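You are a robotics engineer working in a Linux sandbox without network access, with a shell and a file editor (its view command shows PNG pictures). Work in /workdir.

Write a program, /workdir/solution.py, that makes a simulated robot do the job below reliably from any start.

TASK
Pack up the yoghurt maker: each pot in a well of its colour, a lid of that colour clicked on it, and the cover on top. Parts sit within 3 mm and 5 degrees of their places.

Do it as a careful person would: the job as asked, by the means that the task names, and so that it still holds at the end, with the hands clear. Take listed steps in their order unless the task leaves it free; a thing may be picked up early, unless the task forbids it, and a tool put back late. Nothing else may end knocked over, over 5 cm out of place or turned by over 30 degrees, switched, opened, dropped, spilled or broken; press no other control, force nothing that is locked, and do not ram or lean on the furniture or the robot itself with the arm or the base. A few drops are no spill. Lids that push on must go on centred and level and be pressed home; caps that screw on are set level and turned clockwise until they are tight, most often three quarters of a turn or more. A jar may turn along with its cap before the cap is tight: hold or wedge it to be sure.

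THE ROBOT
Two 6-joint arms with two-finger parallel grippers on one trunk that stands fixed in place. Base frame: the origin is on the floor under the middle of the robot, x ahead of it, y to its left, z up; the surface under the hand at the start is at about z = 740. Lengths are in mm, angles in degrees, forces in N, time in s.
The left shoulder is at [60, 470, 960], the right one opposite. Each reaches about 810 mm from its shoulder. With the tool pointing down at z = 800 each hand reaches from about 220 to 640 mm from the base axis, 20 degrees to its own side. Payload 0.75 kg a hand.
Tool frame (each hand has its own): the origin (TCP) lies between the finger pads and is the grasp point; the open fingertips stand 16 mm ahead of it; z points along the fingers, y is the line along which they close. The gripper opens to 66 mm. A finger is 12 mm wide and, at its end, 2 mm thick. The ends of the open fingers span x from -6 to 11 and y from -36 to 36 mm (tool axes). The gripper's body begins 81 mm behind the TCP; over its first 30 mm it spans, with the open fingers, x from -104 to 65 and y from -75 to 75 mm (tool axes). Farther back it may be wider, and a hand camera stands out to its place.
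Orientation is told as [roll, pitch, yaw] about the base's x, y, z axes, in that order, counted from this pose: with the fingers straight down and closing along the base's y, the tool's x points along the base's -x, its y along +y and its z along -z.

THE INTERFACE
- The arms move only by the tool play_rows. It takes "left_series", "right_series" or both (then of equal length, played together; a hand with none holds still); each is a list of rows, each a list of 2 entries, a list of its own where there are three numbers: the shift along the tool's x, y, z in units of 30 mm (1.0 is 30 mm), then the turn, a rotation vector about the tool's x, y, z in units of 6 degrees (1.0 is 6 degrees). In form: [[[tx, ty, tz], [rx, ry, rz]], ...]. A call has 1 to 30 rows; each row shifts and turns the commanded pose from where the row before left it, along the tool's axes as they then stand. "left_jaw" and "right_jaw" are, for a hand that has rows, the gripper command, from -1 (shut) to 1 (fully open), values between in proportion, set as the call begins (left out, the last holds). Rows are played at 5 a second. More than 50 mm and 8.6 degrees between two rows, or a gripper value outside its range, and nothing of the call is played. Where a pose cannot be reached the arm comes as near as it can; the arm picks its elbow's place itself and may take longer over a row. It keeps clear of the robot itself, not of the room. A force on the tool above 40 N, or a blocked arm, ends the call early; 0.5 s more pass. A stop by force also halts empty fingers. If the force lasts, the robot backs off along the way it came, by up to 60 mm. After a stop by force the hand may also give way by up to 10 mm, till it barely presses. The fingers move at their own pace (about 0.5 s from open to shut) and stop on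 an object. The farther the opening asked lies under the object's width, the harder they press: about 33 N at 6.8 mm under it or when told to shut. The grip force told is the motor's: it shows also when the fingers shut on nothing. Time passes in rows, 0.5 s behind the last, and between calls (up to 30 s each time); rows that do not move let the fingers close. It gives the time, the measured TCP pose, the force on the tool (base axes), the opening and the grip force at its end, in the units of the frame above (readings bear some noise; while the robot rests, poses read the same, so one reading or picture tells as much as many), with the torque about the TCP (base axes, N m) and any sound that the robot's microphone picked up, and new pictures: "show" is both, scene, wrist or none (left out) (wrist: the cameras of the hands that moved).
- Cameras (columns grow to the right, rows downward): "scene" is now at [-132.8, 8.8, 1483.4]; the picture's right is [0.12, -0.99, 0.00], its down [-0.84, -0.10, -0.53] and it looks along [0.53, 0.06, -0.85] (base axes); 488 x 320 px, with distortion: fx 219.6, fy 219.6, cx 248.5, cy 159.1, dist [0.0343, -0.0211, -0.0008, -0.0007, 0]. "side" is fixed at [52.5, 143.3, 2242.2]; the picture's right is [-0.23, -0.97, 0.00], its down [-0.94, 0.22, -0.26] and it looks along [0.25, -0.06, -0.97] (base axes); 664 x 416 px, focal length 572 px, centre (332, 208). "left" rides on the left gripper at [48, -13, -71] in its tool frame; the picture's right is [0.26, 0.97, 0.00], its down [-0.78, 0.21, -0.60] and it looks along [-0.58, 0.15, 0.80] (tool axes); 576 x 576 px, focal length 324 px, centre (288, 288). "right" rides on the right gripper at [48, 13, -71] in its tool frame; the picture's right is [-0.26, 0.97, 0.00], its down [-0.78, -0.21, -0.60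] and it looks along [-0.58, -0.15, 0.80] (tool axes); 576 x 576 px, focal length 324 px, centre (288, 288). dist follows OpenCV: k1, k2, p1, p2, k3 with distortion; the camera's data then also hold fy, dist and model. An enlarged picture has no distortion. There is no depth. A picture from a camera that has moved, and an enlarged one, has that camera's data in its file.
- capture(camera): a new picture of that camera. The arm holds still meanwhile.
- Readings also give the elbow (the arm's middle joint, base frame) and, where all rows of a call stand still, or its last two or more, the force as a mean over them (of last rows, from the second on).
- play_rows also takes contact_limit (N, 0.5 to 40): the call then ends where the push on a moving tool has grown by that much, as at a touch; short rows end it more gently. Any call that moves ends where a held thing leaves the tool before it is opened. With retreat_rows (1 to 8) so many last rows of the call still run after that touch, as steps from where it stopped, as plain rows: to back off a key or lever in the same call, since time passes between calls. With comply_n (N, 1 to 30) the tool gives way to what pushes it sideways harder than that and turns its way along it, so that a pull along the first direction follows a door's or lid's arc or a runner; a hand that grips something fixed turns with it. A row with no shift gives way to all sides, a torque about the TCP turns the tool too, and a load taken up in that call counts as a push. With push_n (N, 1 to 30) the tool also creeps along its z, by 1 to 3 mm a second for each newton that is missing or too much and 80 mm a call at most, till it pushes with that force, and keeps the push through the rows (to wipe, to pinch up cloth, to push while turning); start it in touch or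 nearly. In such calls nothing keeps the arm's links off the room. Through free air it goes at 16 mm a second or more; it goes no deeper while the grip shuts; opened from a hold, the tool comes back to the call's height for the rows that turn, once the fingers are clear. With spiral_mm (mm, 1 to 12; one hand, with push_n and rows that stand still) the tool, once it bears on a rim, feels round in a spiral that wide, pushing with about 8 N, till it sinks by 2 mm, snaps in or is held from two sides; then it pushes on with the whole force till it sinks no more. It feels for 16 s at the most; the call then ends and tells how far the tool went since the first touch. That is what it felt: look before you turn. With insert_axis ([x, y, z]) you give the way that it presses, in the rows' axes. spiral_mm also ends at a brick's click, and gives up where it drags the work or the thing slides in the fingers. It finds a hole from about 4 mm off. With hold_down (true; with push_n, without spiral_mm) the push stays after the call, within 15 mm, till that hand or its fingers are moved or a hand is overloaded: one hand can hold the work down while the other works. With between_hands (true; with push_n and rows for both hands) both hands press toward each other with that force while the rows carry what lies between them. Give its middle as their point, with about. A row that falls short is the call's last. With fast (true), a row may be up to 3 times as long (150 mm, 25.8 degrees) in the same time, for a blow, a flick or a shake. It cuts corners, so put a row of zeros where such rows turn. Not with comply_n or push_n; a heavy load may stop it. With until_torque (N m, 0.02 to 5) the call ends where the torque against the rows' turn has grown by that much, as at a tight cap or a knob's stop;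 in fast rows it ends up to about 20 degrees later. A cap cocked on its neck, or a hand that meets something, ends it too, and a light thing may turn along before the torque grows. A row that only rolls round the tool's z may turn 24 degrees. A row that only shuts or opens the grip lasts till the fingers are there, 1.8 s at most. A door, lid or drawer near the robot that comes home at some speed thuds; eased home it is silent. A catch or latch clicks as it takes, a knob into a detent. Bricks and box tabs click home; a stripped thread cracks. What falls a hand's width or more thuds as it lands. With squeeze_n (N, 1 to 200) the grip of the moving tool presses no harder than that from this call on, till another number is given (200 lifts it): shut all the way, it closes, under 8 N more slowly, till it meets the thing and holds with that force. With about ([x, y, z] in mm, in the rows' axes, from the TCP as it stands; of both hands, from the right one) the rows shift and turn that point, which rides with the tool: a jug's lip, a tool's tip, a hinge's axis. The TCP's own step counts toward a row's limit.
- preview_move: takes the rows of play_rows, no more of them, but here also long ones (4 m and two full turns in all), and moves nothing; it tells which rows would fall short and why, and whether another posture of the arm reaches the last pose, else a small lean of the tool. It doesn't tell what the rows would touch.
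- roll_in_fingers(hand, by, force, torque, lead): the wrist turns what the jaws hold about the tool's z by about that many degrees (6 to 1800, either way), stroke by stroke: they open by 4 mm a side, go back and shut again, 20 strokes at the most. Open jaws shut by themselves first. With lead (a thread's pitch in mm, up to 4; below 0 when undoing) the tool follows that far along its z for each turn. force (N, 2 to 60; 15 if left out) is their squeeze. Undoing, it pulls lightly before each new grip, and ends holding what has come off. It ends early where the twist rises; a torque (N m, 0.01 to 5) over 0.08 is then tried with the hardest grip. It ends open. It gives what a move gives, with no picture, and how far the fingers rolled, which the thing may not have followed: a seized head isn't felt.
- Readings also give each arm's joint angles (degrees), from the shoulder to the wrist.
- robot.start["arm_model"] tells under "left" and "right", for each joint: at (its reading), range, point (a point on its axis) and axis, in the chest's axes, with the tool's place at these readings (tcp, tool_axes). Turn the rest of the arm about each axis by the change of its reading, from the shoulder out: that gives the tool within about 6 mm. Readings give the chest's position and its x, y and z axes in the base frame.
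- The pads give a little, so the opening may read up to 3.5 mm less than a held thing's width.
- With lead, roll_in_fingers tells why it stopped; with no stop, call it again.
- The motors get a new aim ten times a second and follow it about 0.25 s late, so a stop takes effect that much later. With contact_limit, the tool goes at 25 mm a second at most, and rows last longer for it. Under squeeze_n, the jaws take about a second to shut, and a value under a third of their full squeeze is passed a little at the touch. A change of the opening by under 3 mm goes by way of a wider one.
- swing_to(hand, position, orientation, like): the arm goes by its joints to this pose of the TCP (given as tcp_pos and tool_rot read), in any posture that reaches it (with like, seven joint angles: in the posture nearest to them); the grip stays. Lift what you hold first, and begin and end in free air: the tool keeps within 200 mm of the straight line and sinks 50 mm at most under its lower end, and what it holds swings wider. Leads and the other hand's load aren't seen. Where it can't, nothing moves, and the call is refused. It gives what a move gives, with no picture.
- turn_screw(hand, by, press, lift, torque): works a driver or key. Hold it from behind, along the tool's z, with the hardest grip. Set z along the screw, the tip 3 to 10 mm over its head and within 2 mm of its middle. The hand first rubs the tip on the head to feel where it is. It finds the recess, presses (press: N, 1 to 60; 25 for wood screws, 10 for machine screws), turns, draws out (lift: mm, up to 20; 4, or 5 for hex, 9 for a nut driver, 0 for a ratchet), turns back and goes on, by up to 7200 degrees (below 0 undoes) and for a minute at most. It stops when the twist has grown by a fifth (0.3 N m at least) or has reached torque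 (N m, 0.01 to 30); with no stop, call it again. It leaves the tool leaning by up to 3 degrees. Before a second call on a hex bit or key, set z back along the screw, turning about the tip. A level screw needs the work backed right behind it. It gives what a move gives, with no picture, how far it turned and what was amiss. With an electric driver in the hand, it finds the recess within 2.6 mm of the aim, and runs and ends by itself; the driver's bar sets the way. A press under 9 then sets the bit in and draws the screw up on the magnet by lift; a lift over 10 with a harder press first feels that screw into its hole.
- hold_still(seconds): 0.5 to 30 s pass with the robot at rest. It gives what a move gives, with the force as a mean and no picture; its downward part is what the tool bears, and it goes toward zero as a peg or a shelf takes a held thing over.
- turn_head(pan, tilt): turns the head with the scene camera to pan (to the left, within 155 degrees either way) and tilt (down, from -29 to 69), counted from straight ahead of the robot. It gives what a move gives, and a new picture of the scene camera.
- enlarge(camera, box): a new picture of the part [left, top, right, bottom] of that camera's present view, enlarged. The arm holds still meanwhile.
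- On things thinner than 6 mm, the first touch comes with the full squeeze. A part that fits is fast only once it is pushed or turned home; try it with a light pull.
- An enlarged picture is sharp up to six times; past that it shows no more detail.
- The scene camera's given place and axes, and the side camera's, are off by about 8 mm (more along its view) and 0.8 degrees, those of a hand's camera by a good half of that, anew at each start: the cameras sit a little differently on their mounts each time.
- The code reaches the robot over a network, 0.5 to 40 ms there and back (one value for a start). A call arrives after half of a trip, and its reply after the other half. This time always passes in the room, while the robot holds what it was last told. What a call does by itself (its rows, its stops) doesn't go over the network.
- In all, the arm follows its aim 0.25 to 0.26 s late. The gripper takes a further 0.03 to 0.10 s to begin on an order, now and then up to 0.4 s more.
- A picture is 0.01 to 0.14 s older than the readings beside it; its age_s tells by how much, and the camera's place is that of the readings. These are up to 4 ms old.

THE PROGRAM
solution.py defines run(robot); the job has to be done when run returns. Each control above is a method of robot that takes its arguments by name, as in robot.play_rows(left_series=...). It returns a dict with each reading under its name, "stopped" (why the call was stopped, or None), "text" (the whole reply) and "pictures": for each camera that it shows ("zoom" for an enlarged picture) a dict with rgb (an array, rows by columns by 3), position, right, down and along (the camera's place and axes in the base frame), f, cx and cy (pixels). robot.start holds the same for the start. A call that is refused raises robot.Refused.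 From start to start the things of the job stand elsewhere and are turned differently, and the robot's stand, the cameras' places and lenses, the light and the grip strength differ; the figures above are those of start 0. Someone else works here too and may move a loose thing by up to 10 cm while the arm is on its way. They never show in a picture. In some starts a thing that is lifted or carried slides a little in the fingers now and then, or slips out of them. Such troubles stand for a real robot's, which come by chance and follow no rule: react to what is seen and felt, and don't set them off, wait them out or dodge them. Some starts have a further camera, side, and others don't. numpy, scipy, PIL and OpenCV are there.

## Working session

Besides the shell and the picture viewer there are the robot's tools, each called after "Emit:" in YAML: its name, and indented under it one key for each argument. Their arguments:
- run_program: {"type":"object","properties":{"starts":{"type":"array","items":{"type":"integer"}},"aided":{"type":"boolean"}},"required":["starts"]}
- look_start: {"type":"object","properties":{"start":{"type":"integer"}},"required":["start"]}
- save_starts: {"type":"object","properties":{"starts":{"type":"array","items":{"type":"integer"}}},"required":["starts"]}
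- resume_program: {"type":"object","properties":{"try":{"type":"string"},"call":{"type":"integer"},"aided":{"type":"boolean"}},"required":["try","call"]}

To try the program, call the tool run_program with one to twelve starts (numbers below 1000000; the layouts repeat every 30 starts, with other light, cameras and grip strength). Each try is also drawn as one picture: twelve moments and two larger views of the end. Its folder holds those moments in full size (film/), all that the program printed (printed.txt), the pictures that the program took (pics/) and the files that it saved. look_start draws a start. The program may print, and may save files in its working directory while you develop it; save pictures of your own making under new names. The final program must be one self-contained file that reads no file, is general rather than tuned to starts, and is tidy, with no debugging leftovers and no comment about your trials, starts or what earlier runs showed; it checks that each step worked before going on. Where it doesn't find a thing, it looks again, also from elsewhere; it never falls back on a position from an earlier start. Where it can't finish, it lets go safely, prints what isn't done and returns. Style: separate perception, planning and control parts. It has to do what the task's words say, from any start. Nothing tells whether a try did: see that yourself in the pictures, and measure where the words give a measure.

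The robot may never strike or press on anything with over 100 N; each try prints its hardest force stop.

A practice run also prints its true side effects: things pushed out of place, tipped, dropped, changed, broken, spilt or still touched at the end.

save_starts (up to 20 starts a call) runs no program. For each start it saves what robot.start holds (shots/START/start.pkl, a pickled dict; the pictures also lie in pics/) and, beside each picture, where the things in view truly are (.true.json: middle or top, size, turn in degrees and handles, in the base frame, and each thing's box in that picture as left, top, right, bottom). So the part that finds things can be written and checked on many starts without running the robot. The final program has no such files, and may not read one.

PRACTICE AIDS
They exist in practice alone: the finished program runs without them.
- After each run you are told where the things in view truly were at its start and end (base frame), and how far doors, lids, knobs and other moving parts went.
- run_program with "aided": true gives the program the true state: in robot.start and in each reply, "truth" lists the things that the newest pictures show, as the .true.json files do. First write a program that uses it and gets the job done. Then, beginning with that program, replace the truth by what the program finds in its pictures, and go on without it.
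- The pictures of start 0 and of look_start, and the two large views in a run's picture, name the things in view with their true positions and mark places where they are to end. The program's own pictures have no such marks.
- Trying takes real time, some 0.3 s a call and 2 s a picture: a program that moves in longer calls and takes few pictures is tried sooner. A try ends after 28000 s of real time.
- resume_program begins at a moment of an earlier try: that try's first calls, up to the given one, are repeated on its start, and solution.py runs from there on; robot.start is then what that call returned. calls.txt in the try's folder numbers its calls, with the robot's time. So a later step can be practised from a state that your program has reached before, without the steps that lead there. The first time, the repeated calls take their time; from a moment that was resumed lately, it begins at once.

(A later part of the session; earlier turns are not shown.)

```bash
cd /workdir && cat src/c_percep.py
```

```text
# ======================================================================================
# Perception: pictures, and parts fitted to their edges
# ======================================================================================

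HUES = np.array([[0.62, -0.21], [0.48, 0.115], [-0.52, 0.02]])
WORK_AREA = np.array([[210.0, -700], [820, 1000]])
OVERHEAD_MM = 1.25


class Sighting(namedtuple("Sighting", "pose weight shown support")):
    """A fitted pose, its weight matrix, the share of the edges open to view, and the share of these found."""

    @property
    def merit(self):
        return self.support * self.shown ** 0.3


def sample(image, pixels):
    flat = pixels.reshape(-1, pixels.shape[-2], 2).astype(np.float32)
    values = cv2.remap(image, flat, None, cv2.INTER_LINEAR, borderMode=cv2.BORDER_REPLICATE)
    return values.reshape(pixels.shape[:-1] + image.shape[2:])


def chroma(rgb, floor):
    total = rgb.sum(-1) + floor
    return (rgb[..., 0] - rgb[..., 2]) / total, (rgb[..., 1] - (rgb[..., 0] + rgb[..., 2]) / 2) / total


def falling(lines):
    return (lines[:, 4:-12] - lines[:, 12:-4] + lines[:, 6:-10] - lines[:, 10:-6]) / 2


def told_pose(picture):
    axes = np.array([picture["right"], picture["down"], picture["along"]]).T
    return frame(Rotation.from_matrix(axes).as_matrix(), picture["position"])


class Lens:
    """A pinhole camera at a pose."""

    def __init__(self, picture, pose):
        self.pose, self.focal = pose, picture["f"]
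        self.centre = np.array([picture["cx"], picture["cy"]]) - 0.5
        self.size = np.array(picture["rgb"].shape[1::-1])

    @property
    def eye(self):
        return self.pose[:3, 3]

    @property
    def matrix(self):
        """Takes directions in the world to homogeneous pixels."""
        return np.c_[np.eye(3, 2) * self.focal, np.r_[self.centre, 1]] @ self.pose[:3, :3].T

    def project(self, points):
        """Pixels of points given in the camera's frame."""
        return points[..., :2] / np.maximum(points[..., 2:], 1e-3) * self.focal + self.centre

    def pixels(self, points):
        return self.project(apply(inverse(self.pose), points))

    def at_height(self, pixels, z):
        ray = np.insert((pixels - self.centre) / self.focal, 2, 1, axis=-1) @ self.pose[:3, :3].T
        return self.eye + ray * (z - self.eye[2]) / np.minimum(ray[..., 2:], -1e-3)

    def holds(self, pixels, margin=4):
        return ((pixels > margin) & (pixels < self.size - 1 - margin)).all(-1)

    def normals(self, pose, marks):
        """Pixels of the marks of a part at this pose in the camera's frame, and the way out of each edge."""
        pixels = self.project(apply(pose, marks.point))
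        along, out = (self.project(apply(pose, marks.point + 0.1 * way)) - pixels for way in (marks.along, marks.out))
        normal = unit(along[:, ::-1] * [1, -1])
        return pixels, normal * np.sign((normal * out).sum(1))[:, None]


class View(Lens):
    """A white-balanced picture with a map of how strongly each colour shows."""

    def __init__(self, picture, pose):
        super().__init__(picture, pose)
        rgb = picture["rgb"].astype(np.float32)
        self._develop(rgb / self._white(rgb))

    def with_image(self, image):
        view = copy(self)
        view._develop(image)
        return view

    def _develop(self, image):
        self.image, smooth = image, cv2.GaussianBlur(image, (0, 0), 0.7)
        warm, green = chroma(smooth, 0.12)
        self.maps = []
        for hue in HUES:
            way = unit(hue).astype(np.float32)
            along, across = warm * way[0] + green * way[1], abs(green * way[0] - warm * way[1])
            strength = np.clip((along / float(norm(hue)) - 0.15) / 0.5, 0, 1)
            self.maps.append(strength * np.clip((0.3 * along + 0.02 - across) / 0.04, 0, 1))
        palest, brightest = smooth.min(2), smooth.max(2)
        self.maps.append(np.log(palest + 0.04) / 1.8)
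        self.maps.append(np.clip((0.45 - brightest) / 0.3, 0, 1))
        self.green = (green > 0.05) & (abs(warm) < 0.15) & (brightest > 0.2)

    @staticmethod
    def _white(rgb):
        pixels = rgb[::3, ::3].reshape(-1, 3)
        warm, green = chroma(pixels, 1)
        grey = pixels[(abs(warm - 0.03) < 0.2) & (abs(green) < 0.035) & (pixels.sum(1) > 90)]
        if len(grey) < 0.01 * len(pixels):
            return np.float32(np.percentile(pixels, 95) + 1)
        return np.median(grey[grey.sum(1) >= np.median(grey.sum(1))], axis=0)

    def edges(self, kind, pixels, normals, colours, reach):
        """Seeks along each normal where its colour ends; gives the places and which were found.

        Gloss washes colours out, so it also counts where something paler begins, or where glare ends.
        """
        steps = np.arange(-reach - 4, reach + 4.01, 0.5)
        lines = pixels[:, None] + normals[:, None] * steps[:, None]
        level = np.zeros(lines.shape[:2], np.float32)
        for colour in np.unique(colours):
            level[colours == colour] = sample(self.maps[colour], lines[colours == colour])
        fall = falling(level)
        if kind in ("pot", "lid"):
            paling = -falling(sample(self.maps[WHITE], lines)) * (colours != WHITE)[:, None]
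            fall = np.maximum(fall, 0.45 * np.tanh(paling / 0.1))
        if kind in ("lid", "cover"):
            dimming = falling(sample(self.image, lines)).max(2) * (sample(self.maps[DARK], lines[:, 14:-2]) < 0.5)
            fall = np.maximum(fall, 0.45 * np.tanh(dimming / 0.3))
        best = np.argmax(fall * np.exp(-0.5 * (steps[8:-8] / (1.2 * reach)) ** 2), axis=1)
        offset, span = steps[8:-8][best], np.arange(-2.5, 2.51, 0.5)
        for _ in range(2):
            rgb = sample(self.image, pixels[:, None] + normals[:, None] * (offset[:, None] + span)[..., None])
            inside, outside = rgb[:, :2].mean(1, keepdims=True), rgb[:, -2:].mean(1, keepdims=True)
            contrast = inside - outside
            share = np.clip(((rgb - outside) * contrast).sum(2) / ((contrast ** 2).sum(2) + 1e-6), 0, 1)
            offset = offset + np.clip((share[:, 1:] + share[:, :-1]).sum(1) / 4 - 2.5, -1.5, 1.5)
        found = pixels + normals * offset[:, None]
        return found, (fall[np.arange(len(best)), best] > 0.33) & self.holds(found)


def overhead(pictures, pose):
    """Joins pictures taken from one pose into a view of the work area that looks straight down."""
    eye = pose[:3, 3]
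    width, height = (np.ptp(WORK_AREA, axis=0)[::-1] / OVERHEAD_MM + 120).astype(int)
    centre = np.array([width, height]) / 2 - (eye[:2] - WORK_AREA.mean(0))[::-1] / OVERHEAD_MM
    total = np.full((height, width, 4), 1e-6, np.float32)
    joined = {"rgb": total, "f": (eye[2] - TABLE_Z) / OVERHEAD_MM, "cx": centre[0], "cy": centre[1]}
    down = Lens(joined, frame([[0, -1, 0], [-1, 0, 0], [0, 0, -1]], eye))
    for picture in pictures:
        lens = Lens(picture, pose @ inverse(told_pose(pictures[0])) @ told_pose(picture))
        across, along = (np.clip(np.minimum(np.arange(n), np.arange(n)[::-1]), 0, 20) for n in lens.size)
        weighted = np.float32(np.insert(picture["rgb"], 3, 1, axis=2) * np.minimum.outer(along, across)[..., None])
        total += cv2.warpPerspective(weighted, down.matrix @ inverse(lens.matrix), (width, height))
    return View({**joined, "rgb": total[..., :3] / (total[..., 3:] + 1e-3)}, down.pose)


def marks_in_view(lens, kind, colour, pose, hidden):
    """The marks that a camera can see of a part at this pose in its frame, and the trust in all of them."""
    marks = SHAPES[kind].marks(inverse(pose)[:3, 3], colour)
    points = apply(pose, marks.point)
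    shows = lens.holds(lens.project(points)) & (points[:, 2] > 20)
    if hidden and shows.any():
        shows &= ~hidden(apply(lens.pose, points), lens.eye)
    return choose(marks, shows), marks.trust.sum()


def fit(view, kind, colour, guess, spread, reach, hidden=None):
    """Fits a part's edges to a view, from a guessed pose in the world.

    spread is the guess's uncertainty as a twist about the part's top, reach how far to seek (mm),
    and hidden(points, eye) tells which points of the world other things hide.
    """
    height = SHAPES[kind].height
    start = pose = inverse(view.pose) @ guess
    about_top = np.eye(6)
    about_top[3, 1], about_top[4, 0] = np.radians([height, -height])
    prior = about_top.T @ np.diag(1 / np.asarray(spread, float) ** 2) @ about_top
    scale = view.focal / max(apply(pose, height * UP)[2], 40)
    reach, last = max(reach * scale, 4), False
    while not last:
        last, reach = reach <= 3, max(round(reach), 3)
        marks, whole = marks_in_view(view, kind, colour, pose, hidden)
        if len(marks.point) < 12:
            return Sighting(guess, None, 0, 0)
        pixels, normals = view.normals(pose, marks)
        edges, found = view.edges(kind, pixels, normals, marks.colour, reach)
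        beside = np.where(found[:, None], edges, pixels) + np.where(marks.colour == WHITE, -2, 4)[:, None] * normals
        clear = sample(view.maps[DARK], beside) < 0.85
        shown = marks.trust[clear].sum()
        points, trust, edges, normals = (field[found & clear] for field in (marks.point, marks.trust, edges, normals))
        if len(points) < 12:
            return Sighting(guess, None, shown / whole, 0)
        noise = np.hypot(0.3, 0.1 * scale) * np.sqrt(max(1, len(points) / 25))
        for _ in range(5):
            seen = apply(pose, points)
            miss = ((view.project(seen) - edges) * normals).sum(1)
            slope = np.c_[normals, -(normals * seen[:, :2]).sum(1) / seen[:, 2]] * view.focal / seen[:, 2:]
            slope = slope @ pose[:3, :3]
            jacobian = np.c_[np.radians(np.cross(points, slope)), slope]
            share = trust / (1 + (miss / (reach / 4)) ** 2) ** 2 / (noise * reach / 3) ** 2
            weight = jacobian.T @ (jacobian * share[:, None])
            pull = jacobian.T @ (miss * share) + prior @ pose_to_twist(inverse(start) @ pose)
            pose = pose @ twist_to_pose(-np.linalg.solve(weight + prior, pull))
        reach *= 0.62
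    matched = trust[abs(miss) < max(1.0, 0.5 * scale)].sum()
    if colour in (RED, YELLOW, BLUE):
        within = pixels + np.linspace(0.1, 0.9, 5)[:, None, None] * (pixels.mean(0) - pixels)
        matched *= min(sample(view.maps[colour], within).mean() / 0.2, 1)
    return Sighting(view.pose @ pose, weight, shown / whole, matched / shown)


def match(view, kind, colour, guess, reach, hidden=None):
    """Slides a guessed pose across the line of sight, by up to reach; gives the best score and its pose."""
    pose = inverse(view.pose) @ guess
    depth = apply(pose, SHAPES[kind].height * UP)[2]
    marks, _ = marks_in_view(view, kind, colour, pose, hidden)
    if depth < 30 or len(marks.point) < 12:
        return 0, guess
    marks = choose(marks, slice(None, None, 1 + len(marks.point) // 120))
    pixels, normals = view.normals(pose, marks)
    scale, trust = view.focal / depth, np.maximum(marks.trust, 0.5)
    band = max(1.5, 1.3 * scale)
    steps = np.arange(-reach * scale, reach * scale + band / 2, band * 0.7)
    shifts = grid(steps, steps)[:, None]
    score = -0.03 * (norm(shifts[:, 0]) / (reach * scale)) ** 2
    for colour in np.unique(marks.colour):
        some = marks.colour == colour
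        places = shifts + pixels[some]
        inside, outside = (sample(view.maps[colour], places + way * band * normals[some]) for way in (-1, 1))
        score += (np.clip(inside - outside, -1, 1) * view.holds(places, 0)) @ trust[some] / (trust.sum() + 10)
    return score.max(), shifted(guess, view.pose[:3, :3] @ np.r_[shifts[score.argmax(), 0] / scale, 0])


def align(view, kind, colour, guess, reach, hidden=None):
    return match(view, kind, colour, guess, reach, hidden)[1]


def shortlist(view, kind, colour, guesses, reach, count, hidden=None):
    """The guesses that match best, aligned."""
    matches = [match(view, kind, colour, guess, reach, hidden) for guess in guesses]
    return [pose for _, pose in sorted(matches, key=lambda found: -found[0])[:count]]


def find_fingers(views, tool):
    """Fits the open fingers to the latest of their camera's views.

    A finger's face may gleam in any one picture, but the fingers keep their place while all else changes,
    so each pixel is taken from where it is darkest, or second darkest.
    """
    images = np.sort([view.image for view in views], axis=0)[:2]
    guesses = [shifted(tool, depth * views[-1].pose[:3, 2]) for depth in range(-18, 19, 6)]
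    return max((fit(view, "fingers", DARK, align(view, "fingers", DARK, guess, 14), [0.5] * 3 + [6] * 3, 3)
                for view in map(views[-1].with_image, images) for guess in guesses), key=lambda found: found.merit)


def find_base(view, hidden=None):
    """Searches an overhead view for the pattern of coloured rings."""
    step, z = 3.0, TABLE_Z + RING_Z
    xs, ys = (np.arange(low, high, step) for low, high in WORK_AREA.T)
    pixels = view.pixels(grid(xs, ys, [z])).reshape(len(xs), len(ys), 2)
    radius = norm(grid(range(-14, 15), range(-14, 15))).reshape(29, 29) * step
    ring, around = abs(radius - 30) < 3.5, abs(radius - 38.5) < 3
    kernel = (ring / ring.sum() - around / around.sum()).astype(np.float32)
    rings = [np.pad(cv2.filter2D(sample(tint, pixels), -1, kernel), 30) for tint in view.maps[:3]]
    best = (0, 0, 0)
    for yaw in range(0, 360, 3):
        starts = np.round(WELLS @ rot(2, yaw).T / step).astype(int) + 30
        score = sum(rings[colour][i:i + len(xs), j:j + len(ys)] for (i, j, _), colour in zip(starts, WELL_COLOURS))
        best = max(best, (score.max(), score.argmax(), yaw))
    guess = frame(rot(2, best[2]), [xs[best[1] // len(ys)], ys[best[1] % len(ys)], TABLE_Z])
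    return fit(view, "base", None, guess, [0.5, 0.5, 5, 8, 8, 3], 6, hidden)


def find_boards(view):
    """The green boards in an overhead view, each as a pose and a box."""
    mask = cv2.morphologyEx(view.green.astype(np.uint8), cv2.MORPH_OPEN, np.ones((5, 5)))
    mask = cv2.morphologyEx(mask, cv2.MORPH_CLOSE, np.ones((21, 21)))
    boards = []
    for outline in cv2.findContours(mask, cv2.RETR_EXTERNAL, cv2.CHAIN_APPROX_SIMPLE)[0]:
        if cv2.contourArea(outline) * OVERHEAD_MM ** 2 > 0.15 * BOARD_SIZE[:2].prod():
            points = view.at_height(outline[:, 0], TABLE_Z + BOARD_SIZE[2])
            middle, size, yaw = cv2.minAreaRect(points[:, :2].astype(np.float32))
            boards.append((frame(rot(2, yaw), [*middle, TABLE_Z]), Box.standing(np.r_[size, BOARD_SIZE[2]])))
    return boards
```

```bash
cd /workdir && cat src/d_plan.py
```

```text
# ======================================================================================
# Planning
# ======================================================================================

REACH = 601.0  # of the wrist from the shoulder
LIMIT_MARGIN = np.array([7, -0.6, 5, 45, 5, 15])
SAFE_Z = 865.0  # the empty hand travels above this
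MOST_OVERHANG = 90.0
BODY_MARGIN = 8.0  # the shape of the gripper's body is known less well than that of its fingers
CLEAR_OF = {"pot": 40.0, "lid": 28.0, "cover": 32.0}  # the rise that takes the fingertips clear of a part
PITCHES = np.r_[-90, -75, -62, -55:-39:5, -30, -20, -10, 0, 7, 15:45:5, 45:68:2.5, 71, 75, 90]
TURNS = {"pot": np.arange(0, 360, 10), "lid": np.arange(0, 360, 10), "cover": np.array([0, 180])}
WIDTH = {"pot": 2 * POT_RADIUS, "lid": 2 * LID_RADIUS, "cover": HANDLE_SIZE[1]}
GRASP_GAP = {"pot": OPEN_GAP, "lid": OPEN_GAP, "cover": 36.0}
RELEASE_GAP = {"pot": 61.0, "lid": 63.0, "cover": 30.0}
IMPOSSIBLE, RELAY_COST = 1e3, 5.0

# The arm takes a thing with this grip (the tool's pose in the thing's frame) and sets it down: on a
# free spot if one is given, else in its seat at this well.
Move = namedtuple("Move", "cost arm thing grip spot well", defaults=[None] * 5)
NO_MOVE = Move(IMPOSSIBLE)


def cheapest(moves):
    return min([NO_MOVE, *moves], key=lambda move: move.cost)


def grips(arm, kind, pose):
    """Tool poses in the frame of a part at this pose, by pitch and by turn about the part's axis."""
    rotation = rot(1, -PITCHES) @ FINGERS_DOWN
    tips = np.array(finger_section(0, 0)) * [1, 0, 1] - GRIP_POINT
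    dip = -(rotation @ tips.T)[:, 2].min(1)
    height = {"pot": np.full(len(dip), 52.0), "lid": dip + 2.2, "cover": dip + COVER_SIZE[2] + 2.5}[kind]
    tools = frame(rotation, height[:, None] * UP - rotation @ GRIP_POINT)
    if kind != "cover":
        tools = np.vstack([tools, overturned(kind) @ tools])
    return turns(arm, kind, pose) @ tools[:, None]


def turns(arm, kind, pose):
    """The turns that leave a part's shape as it is; a round part's begin straight away from the shoulder."""
    away = (pose[:3, 3] - arm.kinematics.shoulder) * [1, 1, 0] if abs(pose[2, 2]) > 0.7 else UP
    return frame(rot(2, TURNS[kind] + (kind != "cover") * heading_of(away @ pose[:3, :3])))


def nearest_turn(kind, pose, like):
    """The pose turned about its axis, as far as the part's shape allows, to be most like another."""
    turn = heading_of((inverse(pose) @ like)[:3, 0])
    return pose @ frame(rot(2, 180 * np.round(turn / 180) if kind == "cover" else turn))


def regripped(thing, planned, grip):
    """The same grip on a thing whose pose has been measured anew."""
    return inverse(thing.pose) @ nearest_turn(thing.kind, thing.pose, planned) @ grip


def withdrawn(tools, distance):
    """Tool poses moved up, square to the fingers' closing line, so that these slide off what is between them."""
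    closing = tools[..., :3, 1]
    return shifted(tools, distance * unit(UP - closing * closing[..., 2:]))


def lean_cost(lean, seating):
    """A part goes into the base best from a hand that stands upright."""
    scale, limit = (22, 41) if seating else (64, 76)
    return (lean / scale) ** 2 + IMPOSSIBLE * (lean > limit)


def least_lean(arm, points):
    """About how far the hand must lean out to reach these points of the table."""
    span = norm(points[..., :2] - arm.kinematics.shoulder[:2])
    return np.degrees(np.arcsin(np.clip((span - 582) / 208, 0, 1)))


def joint_strain(arm, tools):
    """How awkward each series of close tool poses is for the arm."""
    joints, wrist = arm.kinematics.inverse(tools) - arm.offsets, arm.kinematics.wrist(tools)
    low, high = arm.kinematics.limits.T
    possible = ((joints > low + LIMIT_MARGIN) & (joints < high - LIMIT_MARGIN)).all(-1)
    possible &= (abs(joints[..., 0]) < 110) & (joints[..., 4] > 5) & (norm(wrist) < REACH) & (norm(wrist[..., :2]) > 150)
    strain = ((joints[..., 3] / 60) ** 2 + (joints[..., 5] / 110) ** 2 + np.exp((norm(wrist) - 594) / 6)
              + np.maximum(25 - joints[..., 4], 0) / 10 + np.maximum(joints[..., [1, 2]] - [66, 150], 0).sum(-1) / 2)
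    smooth = np.ptp(joints[..., [3, 5]], axis=-2).max(-1) < 50
    return np.where(possible.all(-1) & smooth, strain.max(-1), IMPOSSIBLE)


def stations(tools):
    """The poses on the way down to each of these."""
    return np.stack([withdrawn(tools, distance) for distance in (0, 14, 35, 70)], axis=-3)


def posture_cost(arm, tools, seating):
    lean = np.degrees(np.arccos(np.clip(-tools[..., 2, 2], -1, 1)))
    return (joint_strain(arm, stations(tools)) + lean_cost(lean, seating)
            + IMPOSSIBLE * (abs(tools[..., 2, 1]) > 0.6))


def clearance(solids, points, ceiling):
    """How far the points are from the solids; those above the ceiling count as clear."""
    room, low = np.full(points.shape[:-1], 50.0), points[..., 2] < ceiling
    room[low] = distance_to(solids, points[low])
    return room


def within_reach(kinematics, tools):
    """The tool poses, drawn in toward the shoulder as far as the arm needs."""
    wrist = kinematics.wrist(tools)
    excess = np.maximum(norm(wrist[..., :2]) - np.sqrt(np.maximum(REACH ** 2 - wrist[..., 2] ** 2, 0)), 0)
    return shifted(tools, -excess[..., None] * unit(wrist * [1, 1, 0]))


def swept(kinematics, start, end, anchor, places):
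    """Tool poses that take a point of the tool along these places, the wrist turning evenly from start to end.

    Where the way makes the forearm steeper, the hand bows with it, so that the wrist never straightens and flips.
    """
    even = np.linspace(kinematics.inverse(start), kinematics.inverse(end), len(places))
    tools, outward = kinematics.forward(even), rot(2, kinematics.bearing(places))
    attitude = rot(2, -kinematics.bearing(apply(tools, anchor))) @ tools[:, :3, :3]
    steeper = (kinematics.inverse(frame(outward @ attitude, places - outward @ attitude @ anchor)) - even)[:, 1:3].sum(1)
    spare = np.maximum(even[:, 4] * np.cos(np.radians(even[:, 3])) - 14, 0)
    rotation = outward @ rot(1, np.maximum(steeper - spare, 0)) @ attitude
    return frame(rotation, places - rotation @ anchor)


def legs_by(kinematics, start, across, end):
    """The joint paths up from a pose, along a series of poses, and down to a pose."""
    across = within_reach(kinematics, across)
    up, down = (frame(pose[:3, :3], np.linspace(pose[:3, 3], top[:3, 3], 10))
                for pose, top in ((start, across[0]), (end, across[-1])))
    joints = np.unwrap(kinematics.inverse(np.vstack([up, across, down[::-1]])), period=360, axis=0)
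    return np.split(joints, [len(up), -len(down)])


def flight(arm, tool):
    """The way of the empty hand: up, straight across above everything, and down to the tool pose."""
    kinematics, wrist = arm.kinematics, -arm.kinematics.hand * UP
    across = swept(kinematics, arm.tool, tool, wrist, np.linspace(apply(arm.tool, wrist), apply(tool, wrist), 25))
    lift = np.maximum(SAFE_Z - apply(across, hand_points(arm.gap))[..., 2].min(1), 0)
    return legs_by(kinematics, arm.tool, shifted(across, lift[:, None] * UP), tool)


def parked(kinematics):
    """High above the shoulder, where the hand is out of the other's way and hides nothing."""
    return frame(rot(1, -25) @ FINGERS_DOWN, kinematics.shoulder + [300, 0, 215])


class Planner:
    """Chooses arms, grips, places and ways that keep the hand clear of what the map holds."""

    def __init__(self, world, arms):
        self.world, self.arms = world, arms

    def edge_cost(self, points):
        """The cost of the hand's points sticking out over the table's edges, or over the robot's own stand."""
        overhang = self.world.overhang(points).max(-1)
        fouls = ((points[..., 0] < STAND_FRONT) & (points[..., 2] < STAND_TOP + 20)).any(-1)
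        return (np.maximum(overhang - 20, 0) / 35) ** 2 + IMPOSSIBLE * ((overhang > MOST_OVERHANG) | fouls)

    def strain(self, arm, thing, pose, grip, gap, seating=False):
        """The cost of coming down to a thing at this pose with each grip, the fingers this far apart."""
        tools = pose @ grip
        cost = posture_cost(arm, tools, seating)
        possible = cost < IMPOSSIBLE
        if possible.any():
            hand = hand_points(gap)
            points = apply(stations(tools[possible]), hand)
            near = [solid for solid in self.world.solids(thing) if distance_to([solid], pose[:3, 3]) < 230]
            room = clearance(near, points, SAFE_Z).min(1)
            leeway = (room - BODY_MARGIN * (hand[:, 2] < -40)).min(1)
            floor = min(TABLE_Z, apply(pose, edge_points(thing.kind))[:, 2].min())
            height = (points[:, 0, :, 2] - floor - (hand[:, 2] < -20) * (BOARD_SIZE[2] + 5)).min(1)
            boards = clearance(self.world.boards, points[:, 0], TABLE_Z + BOARD_SIZE[2] - 2).min(1)
            cost[possible] += (IMPOSSIBLE * ((room.min(1) < 1.5) | (height < 0)) + self.edge_cost(points[:, 0])
                               + 6 * np.exp(-np.maximum(leeway, -6) / 4) + 5 * np.exp(-boards / 5))
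        return cost

    def transfer(self, thing, start, goal, seating):
        """The best way for either arm to take a thing from start to goal."""
        options = []
        for arm in self.arms:
            taking, putting = (grips(arm, thing.kind, pose) for pose in (start, goal))
            least = posture_cost(arm, start @ taking, False).min(1) + posture_cost(arm, goal @ putting, seating).min(1)
            options += zip(least, [arm] * len(least), taking, putting)
        best = NO_MOVE
        for least, arm, taking, putting in sorted(options, key=lambda option: option[0]):
            if least >= best.cost:
                break
            cost = (self.strain(arm, thing, start, taking, GRASP_GAP[thing.kind])
                    + self.strain(arm, thing, goal, putting, RELEASE_GAP[thing.kind], seating).min())
            best = cheapest([best, Move(cost.min(), arm, thing, taking[cost.argmin()])])
        return best

    def relay(self, thing, spot, goal, seating):
        """The move to a spot from which the thing can be taken on to a goal, at the cost of both."""
        onward = self.transfer(thing, spot, goal, seating).cost + RELAY_COST
        first = self.transfer(thing, thing.pose, spot, False) if onward < IMPOSSIBLE else NO_MOVE
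        return first._replace(cost=first.cost + onward, spot=spot)

    def packing(self, thing, well):
        """The next move that brings a thing to its seat: straight there, by a relay, or turning it up by halves."""
        seat = self.world.seat(thing.kind, well)
        best = self.transfer(thing, thing.pose, seat, True)._replace(well=well)
        for tried, spot in enumerate(self.spots(thing, seat)):
            if best.cost < RELAY_COST + (2 if tried < 3 else 10):
                return best
            best = cheapest([best, self.relay(thing, spot, seat, True)])
        if best.cost >= IMPOSSIBLE and thing.fallen and thing.kind != "cover":
            best = cheapest(self.relay(thing, resting(thing.kind, rot(2, yaw) @ rot(1, 90), spot[:3, 3]), spot, False)
                            for spot in islice(self.spots(thing, seat), 3) for yaw in range(0, 360, 45))
        return best

    def spots(self, thing, seat):
        """Free, flat places between a thing and its seat, well in from the table's edges; the best first."""
        world, radius = self.world, norm(edge_points(thing.kind)[:, :2]).max()
        places = grid(np.arange(260, world.base.pose[0, 3] + 101, 10), np.arange(*WORK_AREA[:, 1], 10), [TABLE_Z])
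        places = places[beyond(world.table, places) < 20 - radius]
        ground = world.ground(places[:, None] + spokes(12) * 42)
        places[:, 2] = ground[:, 0]
        room = distance_to(world.solids(thing), places + 5 * UP) - radius
        cost = (4 * np.exp(-np.maximum(room, 0) / 20) + 4 * np.exp(beyond(world.table, places) / 50)
                + IMPOSSIBLE * ((np.ptp(ground, axis=1) > 0) | (room < 18)))
        for end, seating in ((thing.middle, False), (seat[:3, 3], True)):
            leans = np.array([np.maximum(least_lean(arm, places), least_lean(arm, end)) for arm in self.arms])
            cost += norm(places - end) / 500 + lean_cost(np.minimum(leans, 75), seating).min(0) * (1.0 if seating else 2.0)
        for _ in range(12):
            if len(cost) and cost.min() < IMPOSSIBLE:
                place = places[cost.argmin()]
                cost = cost + IMPOSSIBLE * (norm(places - place) < 45)
                yield frame(rot(2, heading_of(thing.pose[:3, 0])), place)

    def next_move(self):
        """Deals first with what lies astray on the base, then fills the wells that are hardest to reach."""
        world, kind = self.world, self.world.stage()
        loose = [thing for thing in world.things if thing.kind == kind and not (thing.packed or thing.lost)]
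        wells = sorted(world.open_wells(kind), key=lambda well: -min(
            norm(world.seat(kind, well)[:3, 3] - arm.kinematics.shoulder) for arm in self.arms))
        strays = [thing for thing in loose if world.on_base(thing)]
        for things in (strays, loose):
            for well in wells:
                room = apply(world.seat(kind, well), edge_points(kind))
                move = cheapest(self.packing(thing, well) for thing in things
                                if (well is None or thing.colour == WELL_COLOURS[well])
                                and all(distance_to(other.solids, room).min() > 0 for other in strays if other is not thing))
                if move.cost < IMPOSSIBLE:
                    return move
        return NO_MOVE

    def setting_down(self, arm, goal):
        """The goal, turned about its axis as best suits the grip that the arm has; None if no turn does."""
        turned = turns(arm, arm.load.kind, goal)
        cost = self.strain(arm, arm.load, goal, turned @ arm.grip, RELEASE_GAP[arm.load.kind])
        return goal @ turned[cost.argmin()] if cost.min() < IMPOSSIBLE else None

    def lookout(self, arm, tool):
        """A pose back from this one, with much the same turn, from which the camera sees between the fingers."""
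        leans, backs = grid(np.arange(-45, 46, 7.5), [0, 65, 110, 170]).T
        shares = np.array([0, 0.3, 0.6, 1])[:, None]
        tools = tool @ frame(rot(1, shares * leans)) @ frame(position=-(shares * backs)[..., None] * UP)
        points = apply(tools, hand_points(OPEN_GAP))
        room = np.minimum(clearance(self.world.solids(), points, SAFE_Z), points[..., 2] - TABLE_Z).min(-1)
        cost = (joint_strain(arm, np.swapaxes(tools, 0, 1)) + self.edge_cost(points[-1])
                + (leans / 20) ** 2 + abs(backs - 65) / 20 + 3 * (1 + tools[-1, :, 2, 2])
                + IMPOSSIBLE * (room.min(0) < np.minimum(room[0], 8) - 1))
        return tools[-1, cost.argmin()] if cost.min() < IMPOSSIBLE else tool

    def viewpoint(self, arm, target, distance, pitch, turn):
        """A tool pose from which the hand's camera sees the target, leaning out or standing back as need be."""
        for extra in range(0, 70, 10):
            rotation = rot(2, arm.kinematics.bearing(target)) @ rot(1, -pitch - extra) @ FINGERS_DOWN @ rot(2, turn)
            sights = np.arange(distance, distance + 300, 20)[:, None] * unit(np.array([0, -0.15, 1]))
            tools = frame(rotation, target - apply(arm.mount, sights) @ rotation.T)
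            points = apply(tools, hand_points(OPEN_GAP))
            good = ((joint_strain(arm, tools[:, None]) < IMPOSSIBLE) & (points[..., 2].min(1) > SAFE_Z)
                    & (self.world.overhang(points).max(1) < MOST_OVERHANG - 30))
            if good.any():
                return tools[good][0]
        return None

    def lane(self, arm, start, end, radius):
        """The way across the table for a load's middle: round things rather than over them, away from the edges."""
        world = self.world
        nodes = np.vstack([start[:2], end[:2], grid(*(np.arange(low, high, 12) for low, high in WORK_AREA.T))])
        span, outside = norm(nodes - arm.kinematics.shoulder[:2]), beyond(world.table, nodes)
        cost = (1 + (world.relief(nodes, radius + 18, arm.load) - TABLE_Z) / 12 + 8 * np.exp(np.minimum(outside, 60) / 30)
                + 50 * ((span > max(*span[:2], 560) + 5) | (span < min(*span[:2], 330) - 5)))
        a, b = KDTree(nodes).query_pairs(28, output_type="ndarray").T
        graph = csr_matrix(((norm(nodes[a] - nodes[b]) + 0.1) * (cost[a] + cost[b]), (a, b)), (len(nodes),) * 2)
        onward, way = dijkstra(graph, directed=False, indices=1, return_predecessors=True)[1], [0]
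        while way[-1] != 1:
            way.append(onward[way[-1]])
        run = np.r_[0, np.cumsum(norm(np.diff(nodes[way], axis=0)) + 1e-3)]
        places = resampled(nodes[way], run, np.linspace(0, run[-1], 16 + int(run[-1] / 8)))
        chord = np.linspace(start, end, len(places))
        bulge = np.pad(places - chord[:, :2], ((10, 10), (0, 0)), "reflect", reflect_type="odd")
        return chord + np.insert(gaussian_filter1d(bulge, 2.0, axis=0)[10:-10], 2, 0, axis=1)

    def carriage(self, arm, tool):
        """The way of a loaded hand to a tool pose, no higher than the things below call for."""
        kind, load = arm.load.kind, inverse(arm.grip)
        body, anchor = apply(load, edge_points(kind)), apply(load, SHAPES[kind].height / 2 * UP)
        places = self.lane(arm, apply(arm.tool, anchor), apply(tool, anchor), norm(edge_points(kind)[:, :2]).max())
        across = within_reach(arm.kinematics, swept(arm.kinematics, arm.tool, tool, anchor, places))
        places = apply(across, anchor)
        points = apply(across, np.vstack([body, hand_points(arm.gap)]))
        relief = self.world.relief(points, 9, arm.load)
        needed = places[:, 2] + (relief + np.where(relief > TABLE_Z + 30, 24, 16) - points[..., 2]).max(1)
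        needed[[0, -1]] = np.maximum(needed, places[:, 2])[[0, -1]]
        run = np.r_[0, np.cumsum(norm(np.diff(places[:, :2], axis=0)) + 1)]
        heights = (needed - 1.2 * abs(run[:, None] - run)).max(1)
        return legs_by(arm.kinematics, arm.tool, shifted(across, (heights - places[:, 2])[:, None] * UP), tool)
```

```bash
cd /workdir && cat src/e_control.py src/f_watch.py
```

```text
# ======================================================================================
# Control
# ======================================================================================

STIFFNESS = np.array([43.0, 265, 227, 78, 37, 10.4])  # N m per radian
LEAST_STEP = 0.02  # degrees
BLOCKING_FORCE, MOST_MISS = 12.0, 16.0  # more than the joints' friction can account for
# What a fine move may miss by, as a twist in the base's axes.
LEEWAY, COVER_LEEWAY = np.array([1.2, 1.2, 2.5, 0.4, 0.4, 1.5]), np.array([0.4, 0.4, 0.2, 0.4, 0.4, 1])
ROW_SHIFT, ROW_TURN, MOST_ROWS = 30.0, 6.0, 30
FAST, CARRYING, SLOW, CREEPING = 36.0, 26.0, 12.0, 3.0  # mm per row


class Setback(Exception):
    """A step did not work; the job takes stock and tries again."""


def lead(kinematics, joints, way):
    """How far each joint's command must lead it against sag and friction, rising (way 1) or falling (-1)."""
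    span = norm(kinematics.forward(joints)[:2, 3] - kinematics.shoulder[:2])
    sag = np.array([0, 0.16 - span / 390, -0.55, 0, 0, 0])
    return sag + way * np.array([0.28, 0.1 + span / 1000, 0.38, 0.05, 0.03, 0.22])


def paced(kinematics, path, speed):
    """Samples a joint path row by row, easing in and out."""
    poses = kinematics.forward(path)
    angles = Rotation.from_matrix(np.swapaxes(poses[:-1, :3, :3], 1, 2) @ poses[1:, :3, :3]).magnitude()
    effort = np.max([norm(np.diff(poses[:, :3, 3], axis=0)) / speed, np.degrees(angles) / 6.5,
                     abs(np.diff(path, axis=0)).max(1) / 9], axis=0)
    done = np.r_[0, np.cumsum(effort + 1e-6)]
    count = int(np.ceil(done[-1] + 1.6)) if done[-1] > 0.5 else 1
    pace = np.minimum(1, 0.4 * (1 + np.minimum(np.arange(count), np.arange(count)[::-1])))
    return resampled(path, done, np.cumsum(pace) / pace.sum() * done[-1])


class Arm:
    """One arm: its calibration, its latest readings, and moves that make up for its soft joints."""

    def __init__(self, robot, side):
        self.robot, self.side = robot, side
        self.kinematics = Kinematics(robot.start, side)
        self.heard_snap = False
        self._read(robot.start)
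        self.way = np.zeros(6)
        self.command = self.reading + lead(self.kinematics, self.reading, self.way)
        self.offsets = np.zeros(6)
        picture = robot.start["pictures"][side]
        self.first_view = View(picture, told_pose(picture))
        self.mount = self.told_mount = inverse(self.tool) @ self.first_view.pose
        self.load, self.grip, self.load_seen = None, None, False

    def _read(self, reply):
        turn = Rotation.from_euler("xyz", reply[self.side + "_tool_rot"], degrees=True).as_matrix()
        self.reading = self.kinematics.inverse(frame(turn @ FINGERS_DOWN, reply[self.side + "_tcp_pos"]))
        self.reply, self.gap = reply, reply[self.side + "_finger_gap"]
        self.heard_snap |= "snap" in reply["text"]

    @property
    def joints(self):
        return self.reading + self.offsets

    @property
    def tool(self):
        return self.kinematics.forward(self.joints)

    @property
    def solids(self):
        """What the hand itself puts in its camera's way."""
        return [(self.tool, box) for box in finger_boxes(self.gap)]

    @property
    def point(self):
        """The point of the tool frame that counts in fine moves: the load's foot, or the fingertips."""
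        return inverse(self.grip)[:3, 3] if self.load else GRIP_POINT

    @property
    def leeway(self):
        return COVER_LEEWAY if self.load and self.load.kind == "cover" else LEEWAY

    def holds(self, thing):
        """Whether the fingers have closed across a thing's full width, or round a pot's neck."""
        return -(9 if thing.kind == "pot" else 3.8) < self.gap - WIDTH[thing.kind] < 2.5

    def miss(self, tool):
        return apply(self.tool, self.point) - apply(tool, self.point)

    def view(self):
        self.play([self.command], show="wrist")
        return View(self.reply["pictures"][self.side], self.tool @ self.mount)

    def enlarged_view(self, box):
        picture = self.robot.enlarge(camera=self.side, box=[int(edge) for edge in box])["pictures"]["zoom"]
        return View(picture, self.tool @ self.mount)

    def play(self, commands, **options):
        """Sends joint commands as rows of tool motion."""
        for first in range(0, len(commands), MOST_ROWS):
            batch = commands[first:first + MOST_ROWS]
            poses = self.kinematics.forward([self.command, *batch])
            steps = [pose_to_twist(step) for step in inverse(poses[:-1]) @ poses[1:]]
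            rows = [[(step[3:] / ROW_SHIFT).tolist(), (step[:3] / ROW_TURN).tolist()] for step in steps]
            try:
                self._read(self.robot.play_rows(**{self.side + "_series": rows}, **options))
            except self.robot.Refused as refusal:
                raise Setback(f"the {self.side} arm refused a move: {refusal}") from refusal
            self.command = np.array(batch[-1])
            if self.reply["stopped"]:
                self.command, self.way = self.reading.copy(), np.zeros(6)
                raise Setback(f"the {self.side} arm was stopped: {self.reply['stopped']}")
            if "out of reach" in self.reply["text"]:
                self.command = self.reading + lead(self.kinematics, self.reading, self.way)
                raise Setback(f"the {self.side} arm fell short of a pose")

    def follow(self, legs, speed):
        """Leads the joints along the legs of a path; gives which of them were moved."""
        at, command, commands = self.reading, self.command, []
        legs = [leg for leg in legs if np.ptp(leg, axis=0).max() > 0.1] or legs[-1:]
        goals = np.vstack([paced(self.kinematics, leg, speed) for leg in legs]) - self.offsets
        for goal in np.clip(goals, *self.kinematics.limits.T):
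            moves = abs(goal - at) > LEAST_STEP
            self.way = np.where(moves, np.sign(goal - at), self.way)
            at = np.where(moves, goal, at)
            command = np.where(moves, goal + lead(self.kinematics, goal, self.way), command)
            commands.append(command)
        moved = command != self.command
        lead_in = np.linspace(self.command, commands[0], 1 + int(abs(commands[0] - self.command).max() / 3), endpoint=False)
        self.play([*lead_in[1:], *commands, command])
        return moved

    def learn(self, gain):
        """In free air, where the joints came to rest tells what the robot's command truly is."""
        self.command = self.command + gain * (self.reading + lead(self.kinematics, self.reading, self.way) - self.command)

    def travel(self, legs):
        self.learn(self.follow(legs, CARRYING if self.load else FAST))

    def slopes(self, joints):
        """The twist of the hand's point, in the base's axes, for a degree of each joint."""
        tool, nearby = self.kinematics.forward(joints), self.kinematics.forward(joints + 0.01 * np.eye(6))
        return 100 * np.c_[Rotation.from_matrix(nearby[:, :3, :3] @ tool[:3, :3].T).as_rotvec(degrees=True),
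                           apply(nearby, self.point) - apply(tool, self.point)]

    def bend_for(self, force):
        """How far the commands must lead the joints for the hand's point to press down with this force."""
        return np.degrees(np.degrees(-force * self.slopes(self.joints)[:, 5] / 1000) / STIFFNESS)

    def easiest(self, tool):
        """Joints near enough to a pose that leave the sticky ones alone, or at least do not turn them back."""
        goal = self.kinematics.inverse(tool)
        slopes = self.slopes(goal) / self.leeway
        for sticky, onward in (([0, 1, 2], 1e-3), ([0, 1, 2], np.inf), ([1, 2], np.inf), ([1], np.inf)):
            bounds = np.full((2, 6), np.inf) * [[-1], [1]]
            bounds[:, sticky] = [sign * np.where(self.way[sticky] == sign, onward, 1e-3) for sign in (-1, 1)]
            best = lsq_linear(slopes.T, (goal - self.joints) @ slopes, bounds, method="bvls")
            if norm(best.fun) < 1:
                return self.joints + best.x
        return goal

    def glide(self, tool, speed=SLOW, free=True):
        """Goes to a pose close by; gives how far the hand stayed from it."""
        goal = self.easiest(tool)
        if abs(goal - self.joints).max() > 75:
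            raise Setback(f"the {self.side} wrist would have to swing round")
        moved = self.follow([np.linspace(self.joints, goal, 8)], speed)
        if free and self.reply[self.side + "_wrist_force"][2] > BLOCKING_FORCE:
            raise Setback(f"the {self.side} hand has come down on something")
        if free and norm(self.miss(tool)) < MOST_MISS:
            self.learn(0.6 * moved)
        return self.miss(tool)

    def settle(self, tool, slack=2.0):
        """Corrects till the hand is within so many leeways of a pose."""
        for attempt in range(8):
            turn = Rotation.from_matrix(self.tool[:3, :3] @ tool[:3, :3].T).as_rotvec(degrees=True)
            if norm(np.r_[turn, self.miss(tool)] / self.leeway) < slack * (1 + attempt / 6):
                return
            if norm(self.glide(tool)) > MOST_MISS:
                break
        if norm(self.miss(tool) * [1, 1, 0.6]) > 4:
            raise Setback(f"the {self.side} hand is held up")

    def press(self, force):
        """Bears down with a force, and lets off again."""
        rest, bend = self.command, self.bend_for(force)
        steps = 2 + int(force / 4)
        self.play([rest + bend * min(step / steps, 1) for step in range(1, steps + 3)])
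        self.play([rest + bend / 2, rest])

    def unflip(self):
        """Brings a wrist that has flipped over back to its usual posture, well above the table."""
        if self.reply[self.side + "_joint angles"][5] < 0:
            goal = parked(self.kinematics)
            self._read(self.robot.swing_to(
                hand=self.side, position=goal[:3, 3].tolist(), like=np.insert(self.kinematics.inverse(goal), 2, 0).tolist(),
                orientation=Rotation.from_matrix(goal[:3, :3] @ FINGERS_DOWN).as_euler("xyz", degrees=True).tolist()))
            self.command, self.way = self.kinematics.inverse(goal), np.zeros(6)

    def set_jaw(self, gap):
        self.play([self.command] * 4, **{self.side + "_jaw": float(np.clip(2 * gap / OPEN_GAP - 1, -1, 1))})


# ======================================================================================
# Control: the looks that keep the map and the calibration right
# ======================================================================================

HAND_DOUBT, SCENE_DOUBT = 0.004, 0.005  # mm per mm of distance
HEAD_POSES = ((0, 50), (8, 55), (-8, 45))
# Views of the hand's camera: its distance, the hand's pitch and the hand's turn.
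CALIBRATION_VIEWS = ((330, 0, 0), (260, -10, 65), (380, 25, 10), (250, -25, 0), (260, -10, -65), (230, 5, 0))
CLOSE_VIEWS = ((250, -20, 0), (250, -10, 60), (250, -10, -60))


class Watcher:
    """Takes the cameras to where they are needed and feeds their pictures to the map."""

    def __init__(self, robot, world, planner, arms):
        self.robot, self.world, self.planner, self.arms = robot, world, planner, arms
        self.scene_mount = None

    def park(self, but=None):
        for arm in self.arms:
            if arm is not but and norm(arm.tool[:3, 3] - parked(arm.kinematics)[:3, 3]) > 60:
                arm.travel(flight(arm, parked(arm.kinematics)))

    def nearest_first(self, point):
        return sorted(self.arms, key=lambda arm: norm(arm.kinematics.shoulder - point))

    def scene_pictures(self, pan, tilt):
        """Enlarged pictures that together cover the work area."""
        self.park()
        whole = self.robot.turn_head(pan=pan, tilt=tilt)["pictures"]["scene"]
        lens = Lens(whole, told_pose(whole))
        pixels = np.clip(lens.pixels(grid(*WORK_AREA.T, [TABLE_Z, TABLE_Z + 90])), 0, lens.size)
        tile = np.round(lens.size / 2.9)
        low = np.minimum(pixels.min(0), lens.size - tile)
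        high = np.maximum(pixels.max(0) - tile, low)
        counts = np.ceil((high - low) / (tile - 8)).astype(int) + 1
        boxes = (np.r_[corner, corner + tile].astype(int) for corner in grid(*map(np.linspace, low, high, counts)))
        return [self.robot.enlarge(camera="scene", box=box.tolist())["pictures"]["zoom"] for box in boxes]

    def begin(self):
        """Finds the base, calibrates the arms and cameras on it, and maps the table."""
        world = self.world
        for head in HEAD_POSES:
            pictures = self.scene_pictures(*head)
            told = told_pose(pictures[0])
            sighting = find_base(overhead(pictures, told))
            if sighting.support > 0.4:
                break
        else:
            raise Setback("the base is nowhere to be seen")
        world.base = Thing("base", None, shifted(sighting.pose, (TABLE_Z - sighting.pose[2, 3]) * UP), 1.5)
        self.calibrate()
        self.scene_mount = calibrate_scene(told, Fix(Lens(pictures[0], told), sighting), world.base.pose)
        view = overhead(pictures, told @ self.scene_mount)
        world.boards = find_boards(view)
        Mapper(world, view, SCENE_DOUBT).update()
        world.mark_out_table()

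    def calibrate(self):
        """Shows the base to both hands' cameras from several sides, and solves for what their readings lack."""
        base, first_guess = self.world.base, self.world.base.pose
        fingers, shots = {}, {}
        for arm in self.nearest_first(base.middle):
            self.park(but=arm)
            views, shots[arm] = [arm.first_view], []
            for distance, pitch, turn in CALIBRATION_VIEWS:
                tool = self.planner.viewpoint(arm, top_of("base", base.pose), distance, pitch, turn)
                if tool is None:
                    continue
                arm.travel(flight(arm, tool))
                views.append(arm.view())
                sighting = find_fingers(views, arm.tool)
                if sighting.merit > 0.75:
                    fingers[arm] = Fix(views[-1], sighting)
                view, sighting = self.sight_base(arm, views[-1])
                if sighting.support > 0.6 and sighting.shown > 0.3:
                    shots[arm].append((arm.reading, Fix(view, sighting)))
                    base.pose, solved = calibrate_arms(fingers, shots, first_guess)
                    for each, (offsets, mount) in solved.items():
                        each.offsets, each.mount = offsets, mount
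            LOG(arm.side, "cal", len(shots[arm]), *(a.offsets for a in self.arms), base.pose[:3, 3])
            if len(shots[arm]) < 3 or arm not in fingers:
                raise Setback(f"the {arm.side} camera does not see the base and its fingers well")

    def sight_base(self, arm, view):
        """Fits the empty base freely, in an enlarged picture if it shows small."""
        hidden, spread = hider(arm.solids), [4, 4, 4, 20, 20, 20]
        sighting = fit(view, "base", None, align(view, "base", None, self.world.base.pose, 50, hidden), spread, 10, hidden)
        pixels = view.pixels(apply(sighting.pose, edge_points("base")))
        side = np.ptp(pixels, axis=0).max()
        if side < 300 and sighting.support > 0.4:
            corner = np.clip(pixels.mean(0) - side / 2, 0, view.size - side)
            view = arm.enlarged_view(np.r_[corner, corner + side])
            sighting = fit(view, "base", None, sighting.pose, spread, 3, hidden)
        return view, sighting

    def look(self, arm, *wanted):
        """Updates the map, and the grip on what the hand holds, from the hand's camera; gives the things seen."""
        view, load = arm.view(), arm.load
        if load:
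            sighting = sight_load(view, load, arm.tool, arm.grip)
            arm.load_seen = arm.holds(load) and sighting.merit > 0.28
            LOG("  in hand", pose_to_twist(arm.grip @ inverse(arm.tool) @ sighting.pose), sighting[2:], arm.gap)
            if arm.load_seen:
                arm.grip = inverse(sighting.pose) @ arm.tool
            load.pose = arm.tool @ inverse(arm.grip)
        _all = self.world.others(); _was = [t.pose for t in _all]; _t0 = _time.process_time()  # LOG
        seen = Mapper(self.world, view, HAND_DOUBT, arm.solids).update(*wanted)
        LOG("  look %.1fs" % (_time.process_time() - _t0), len(seen), *["LOST " + str(t) for t in _all if t.lost], *["UNSEEN " + str(t) for t in wanted if t not in seen], *[f"{t} {(top_of(t.kind, t.pose) - top_of(t.kind, b)).round(1)}" + " tilt %.0f" % tilt_of(t.pose) * (tilt_of(t.pose) > 3) for t, b in zip(_all, _was) if t in seen and (t in wanted or norm(t.pose[:3, 3] - b[:3, 3]) > 10)])
        return seen

    def look_at(self, point, distance, pitch, turn, *wanted):
        """Looks at a point with the nearest hand that can."""
        for arm in self.nearest_first(point):
            tool = self.planner.viewpoint(arm, point, distance, pitch, turn)
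            if tool is not None:
                self.park(but=arm)
                arm.travel(flight(arm, tool))
                return self.look(arm, *wanted)
        return []

    def survey(self):
        """Updates the map from the scene camera; gives the places where a missing thing's colour shows."""
        world, pictures = self.world, self.scene_pictures(*HEAD_POSES[0])
        view = overhead(pictures, told_pose(pictures[0]) @ self.scene_mount)
        if world.base.lost:
            sighting = find_base(view)
            if sighting.support > 0.3:
                world.place(world.base, sighting.pose, 8)
        mapper = Mapper(world, view, SCENE_DOUBT)
        mapper.update()
        LOG("  survey", [str(t) for t in world.things if t.lost], world.lacking)
        patches = [patch for colour in {colour for kind, colour in STOCK if world.missing(kind, colour)}
                   for patch in mapper.patches(colour)]
        return [view.at_height(pixel, TABLE_Z + 30) for pixel, _ in sorted(patches, key=lambda patch: -patch[1])[:3]]

    def search(self):
        """Seeks what is missing: where it was, where the scene camera hints, and then place by place."""
        world = self.world
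        for place in [thing.middle for thing in world.others() if thing.lost]:
            self.search_at(place, CLOSE_VIEWS[:2])
        if world.lacking:
            for place in self.survey():
                self.search_at(place, CLOSE_VIEWS)
        self.search_at(world.base.middle, CLOSE_VIEWS)
        for place in world.base.middle + grid([-110, 150], np.arange(-3, 4) * 200, [0]):
            if beyond(world.table, place) < 50:
                self.search_at(place, CLOSE_VIEWS[:1])

    def search_at(self, place, views):
        for view in views:
            if self.world.lacking:
                self.look_at(place, *view)

    def inspect(self, *things):
        """Looks at things in the base, from several sides if need be; tells whether it saw them all."""
        unseen = set(things)
        for view in CLOSE_VIEWS:
            if not all(thing.lost for thing in unseen):
                unseen -= set(self.look_at(np.mean([thing.middle for thing in unseen], axis=0), *view, *unseen))
        return not unseen
```

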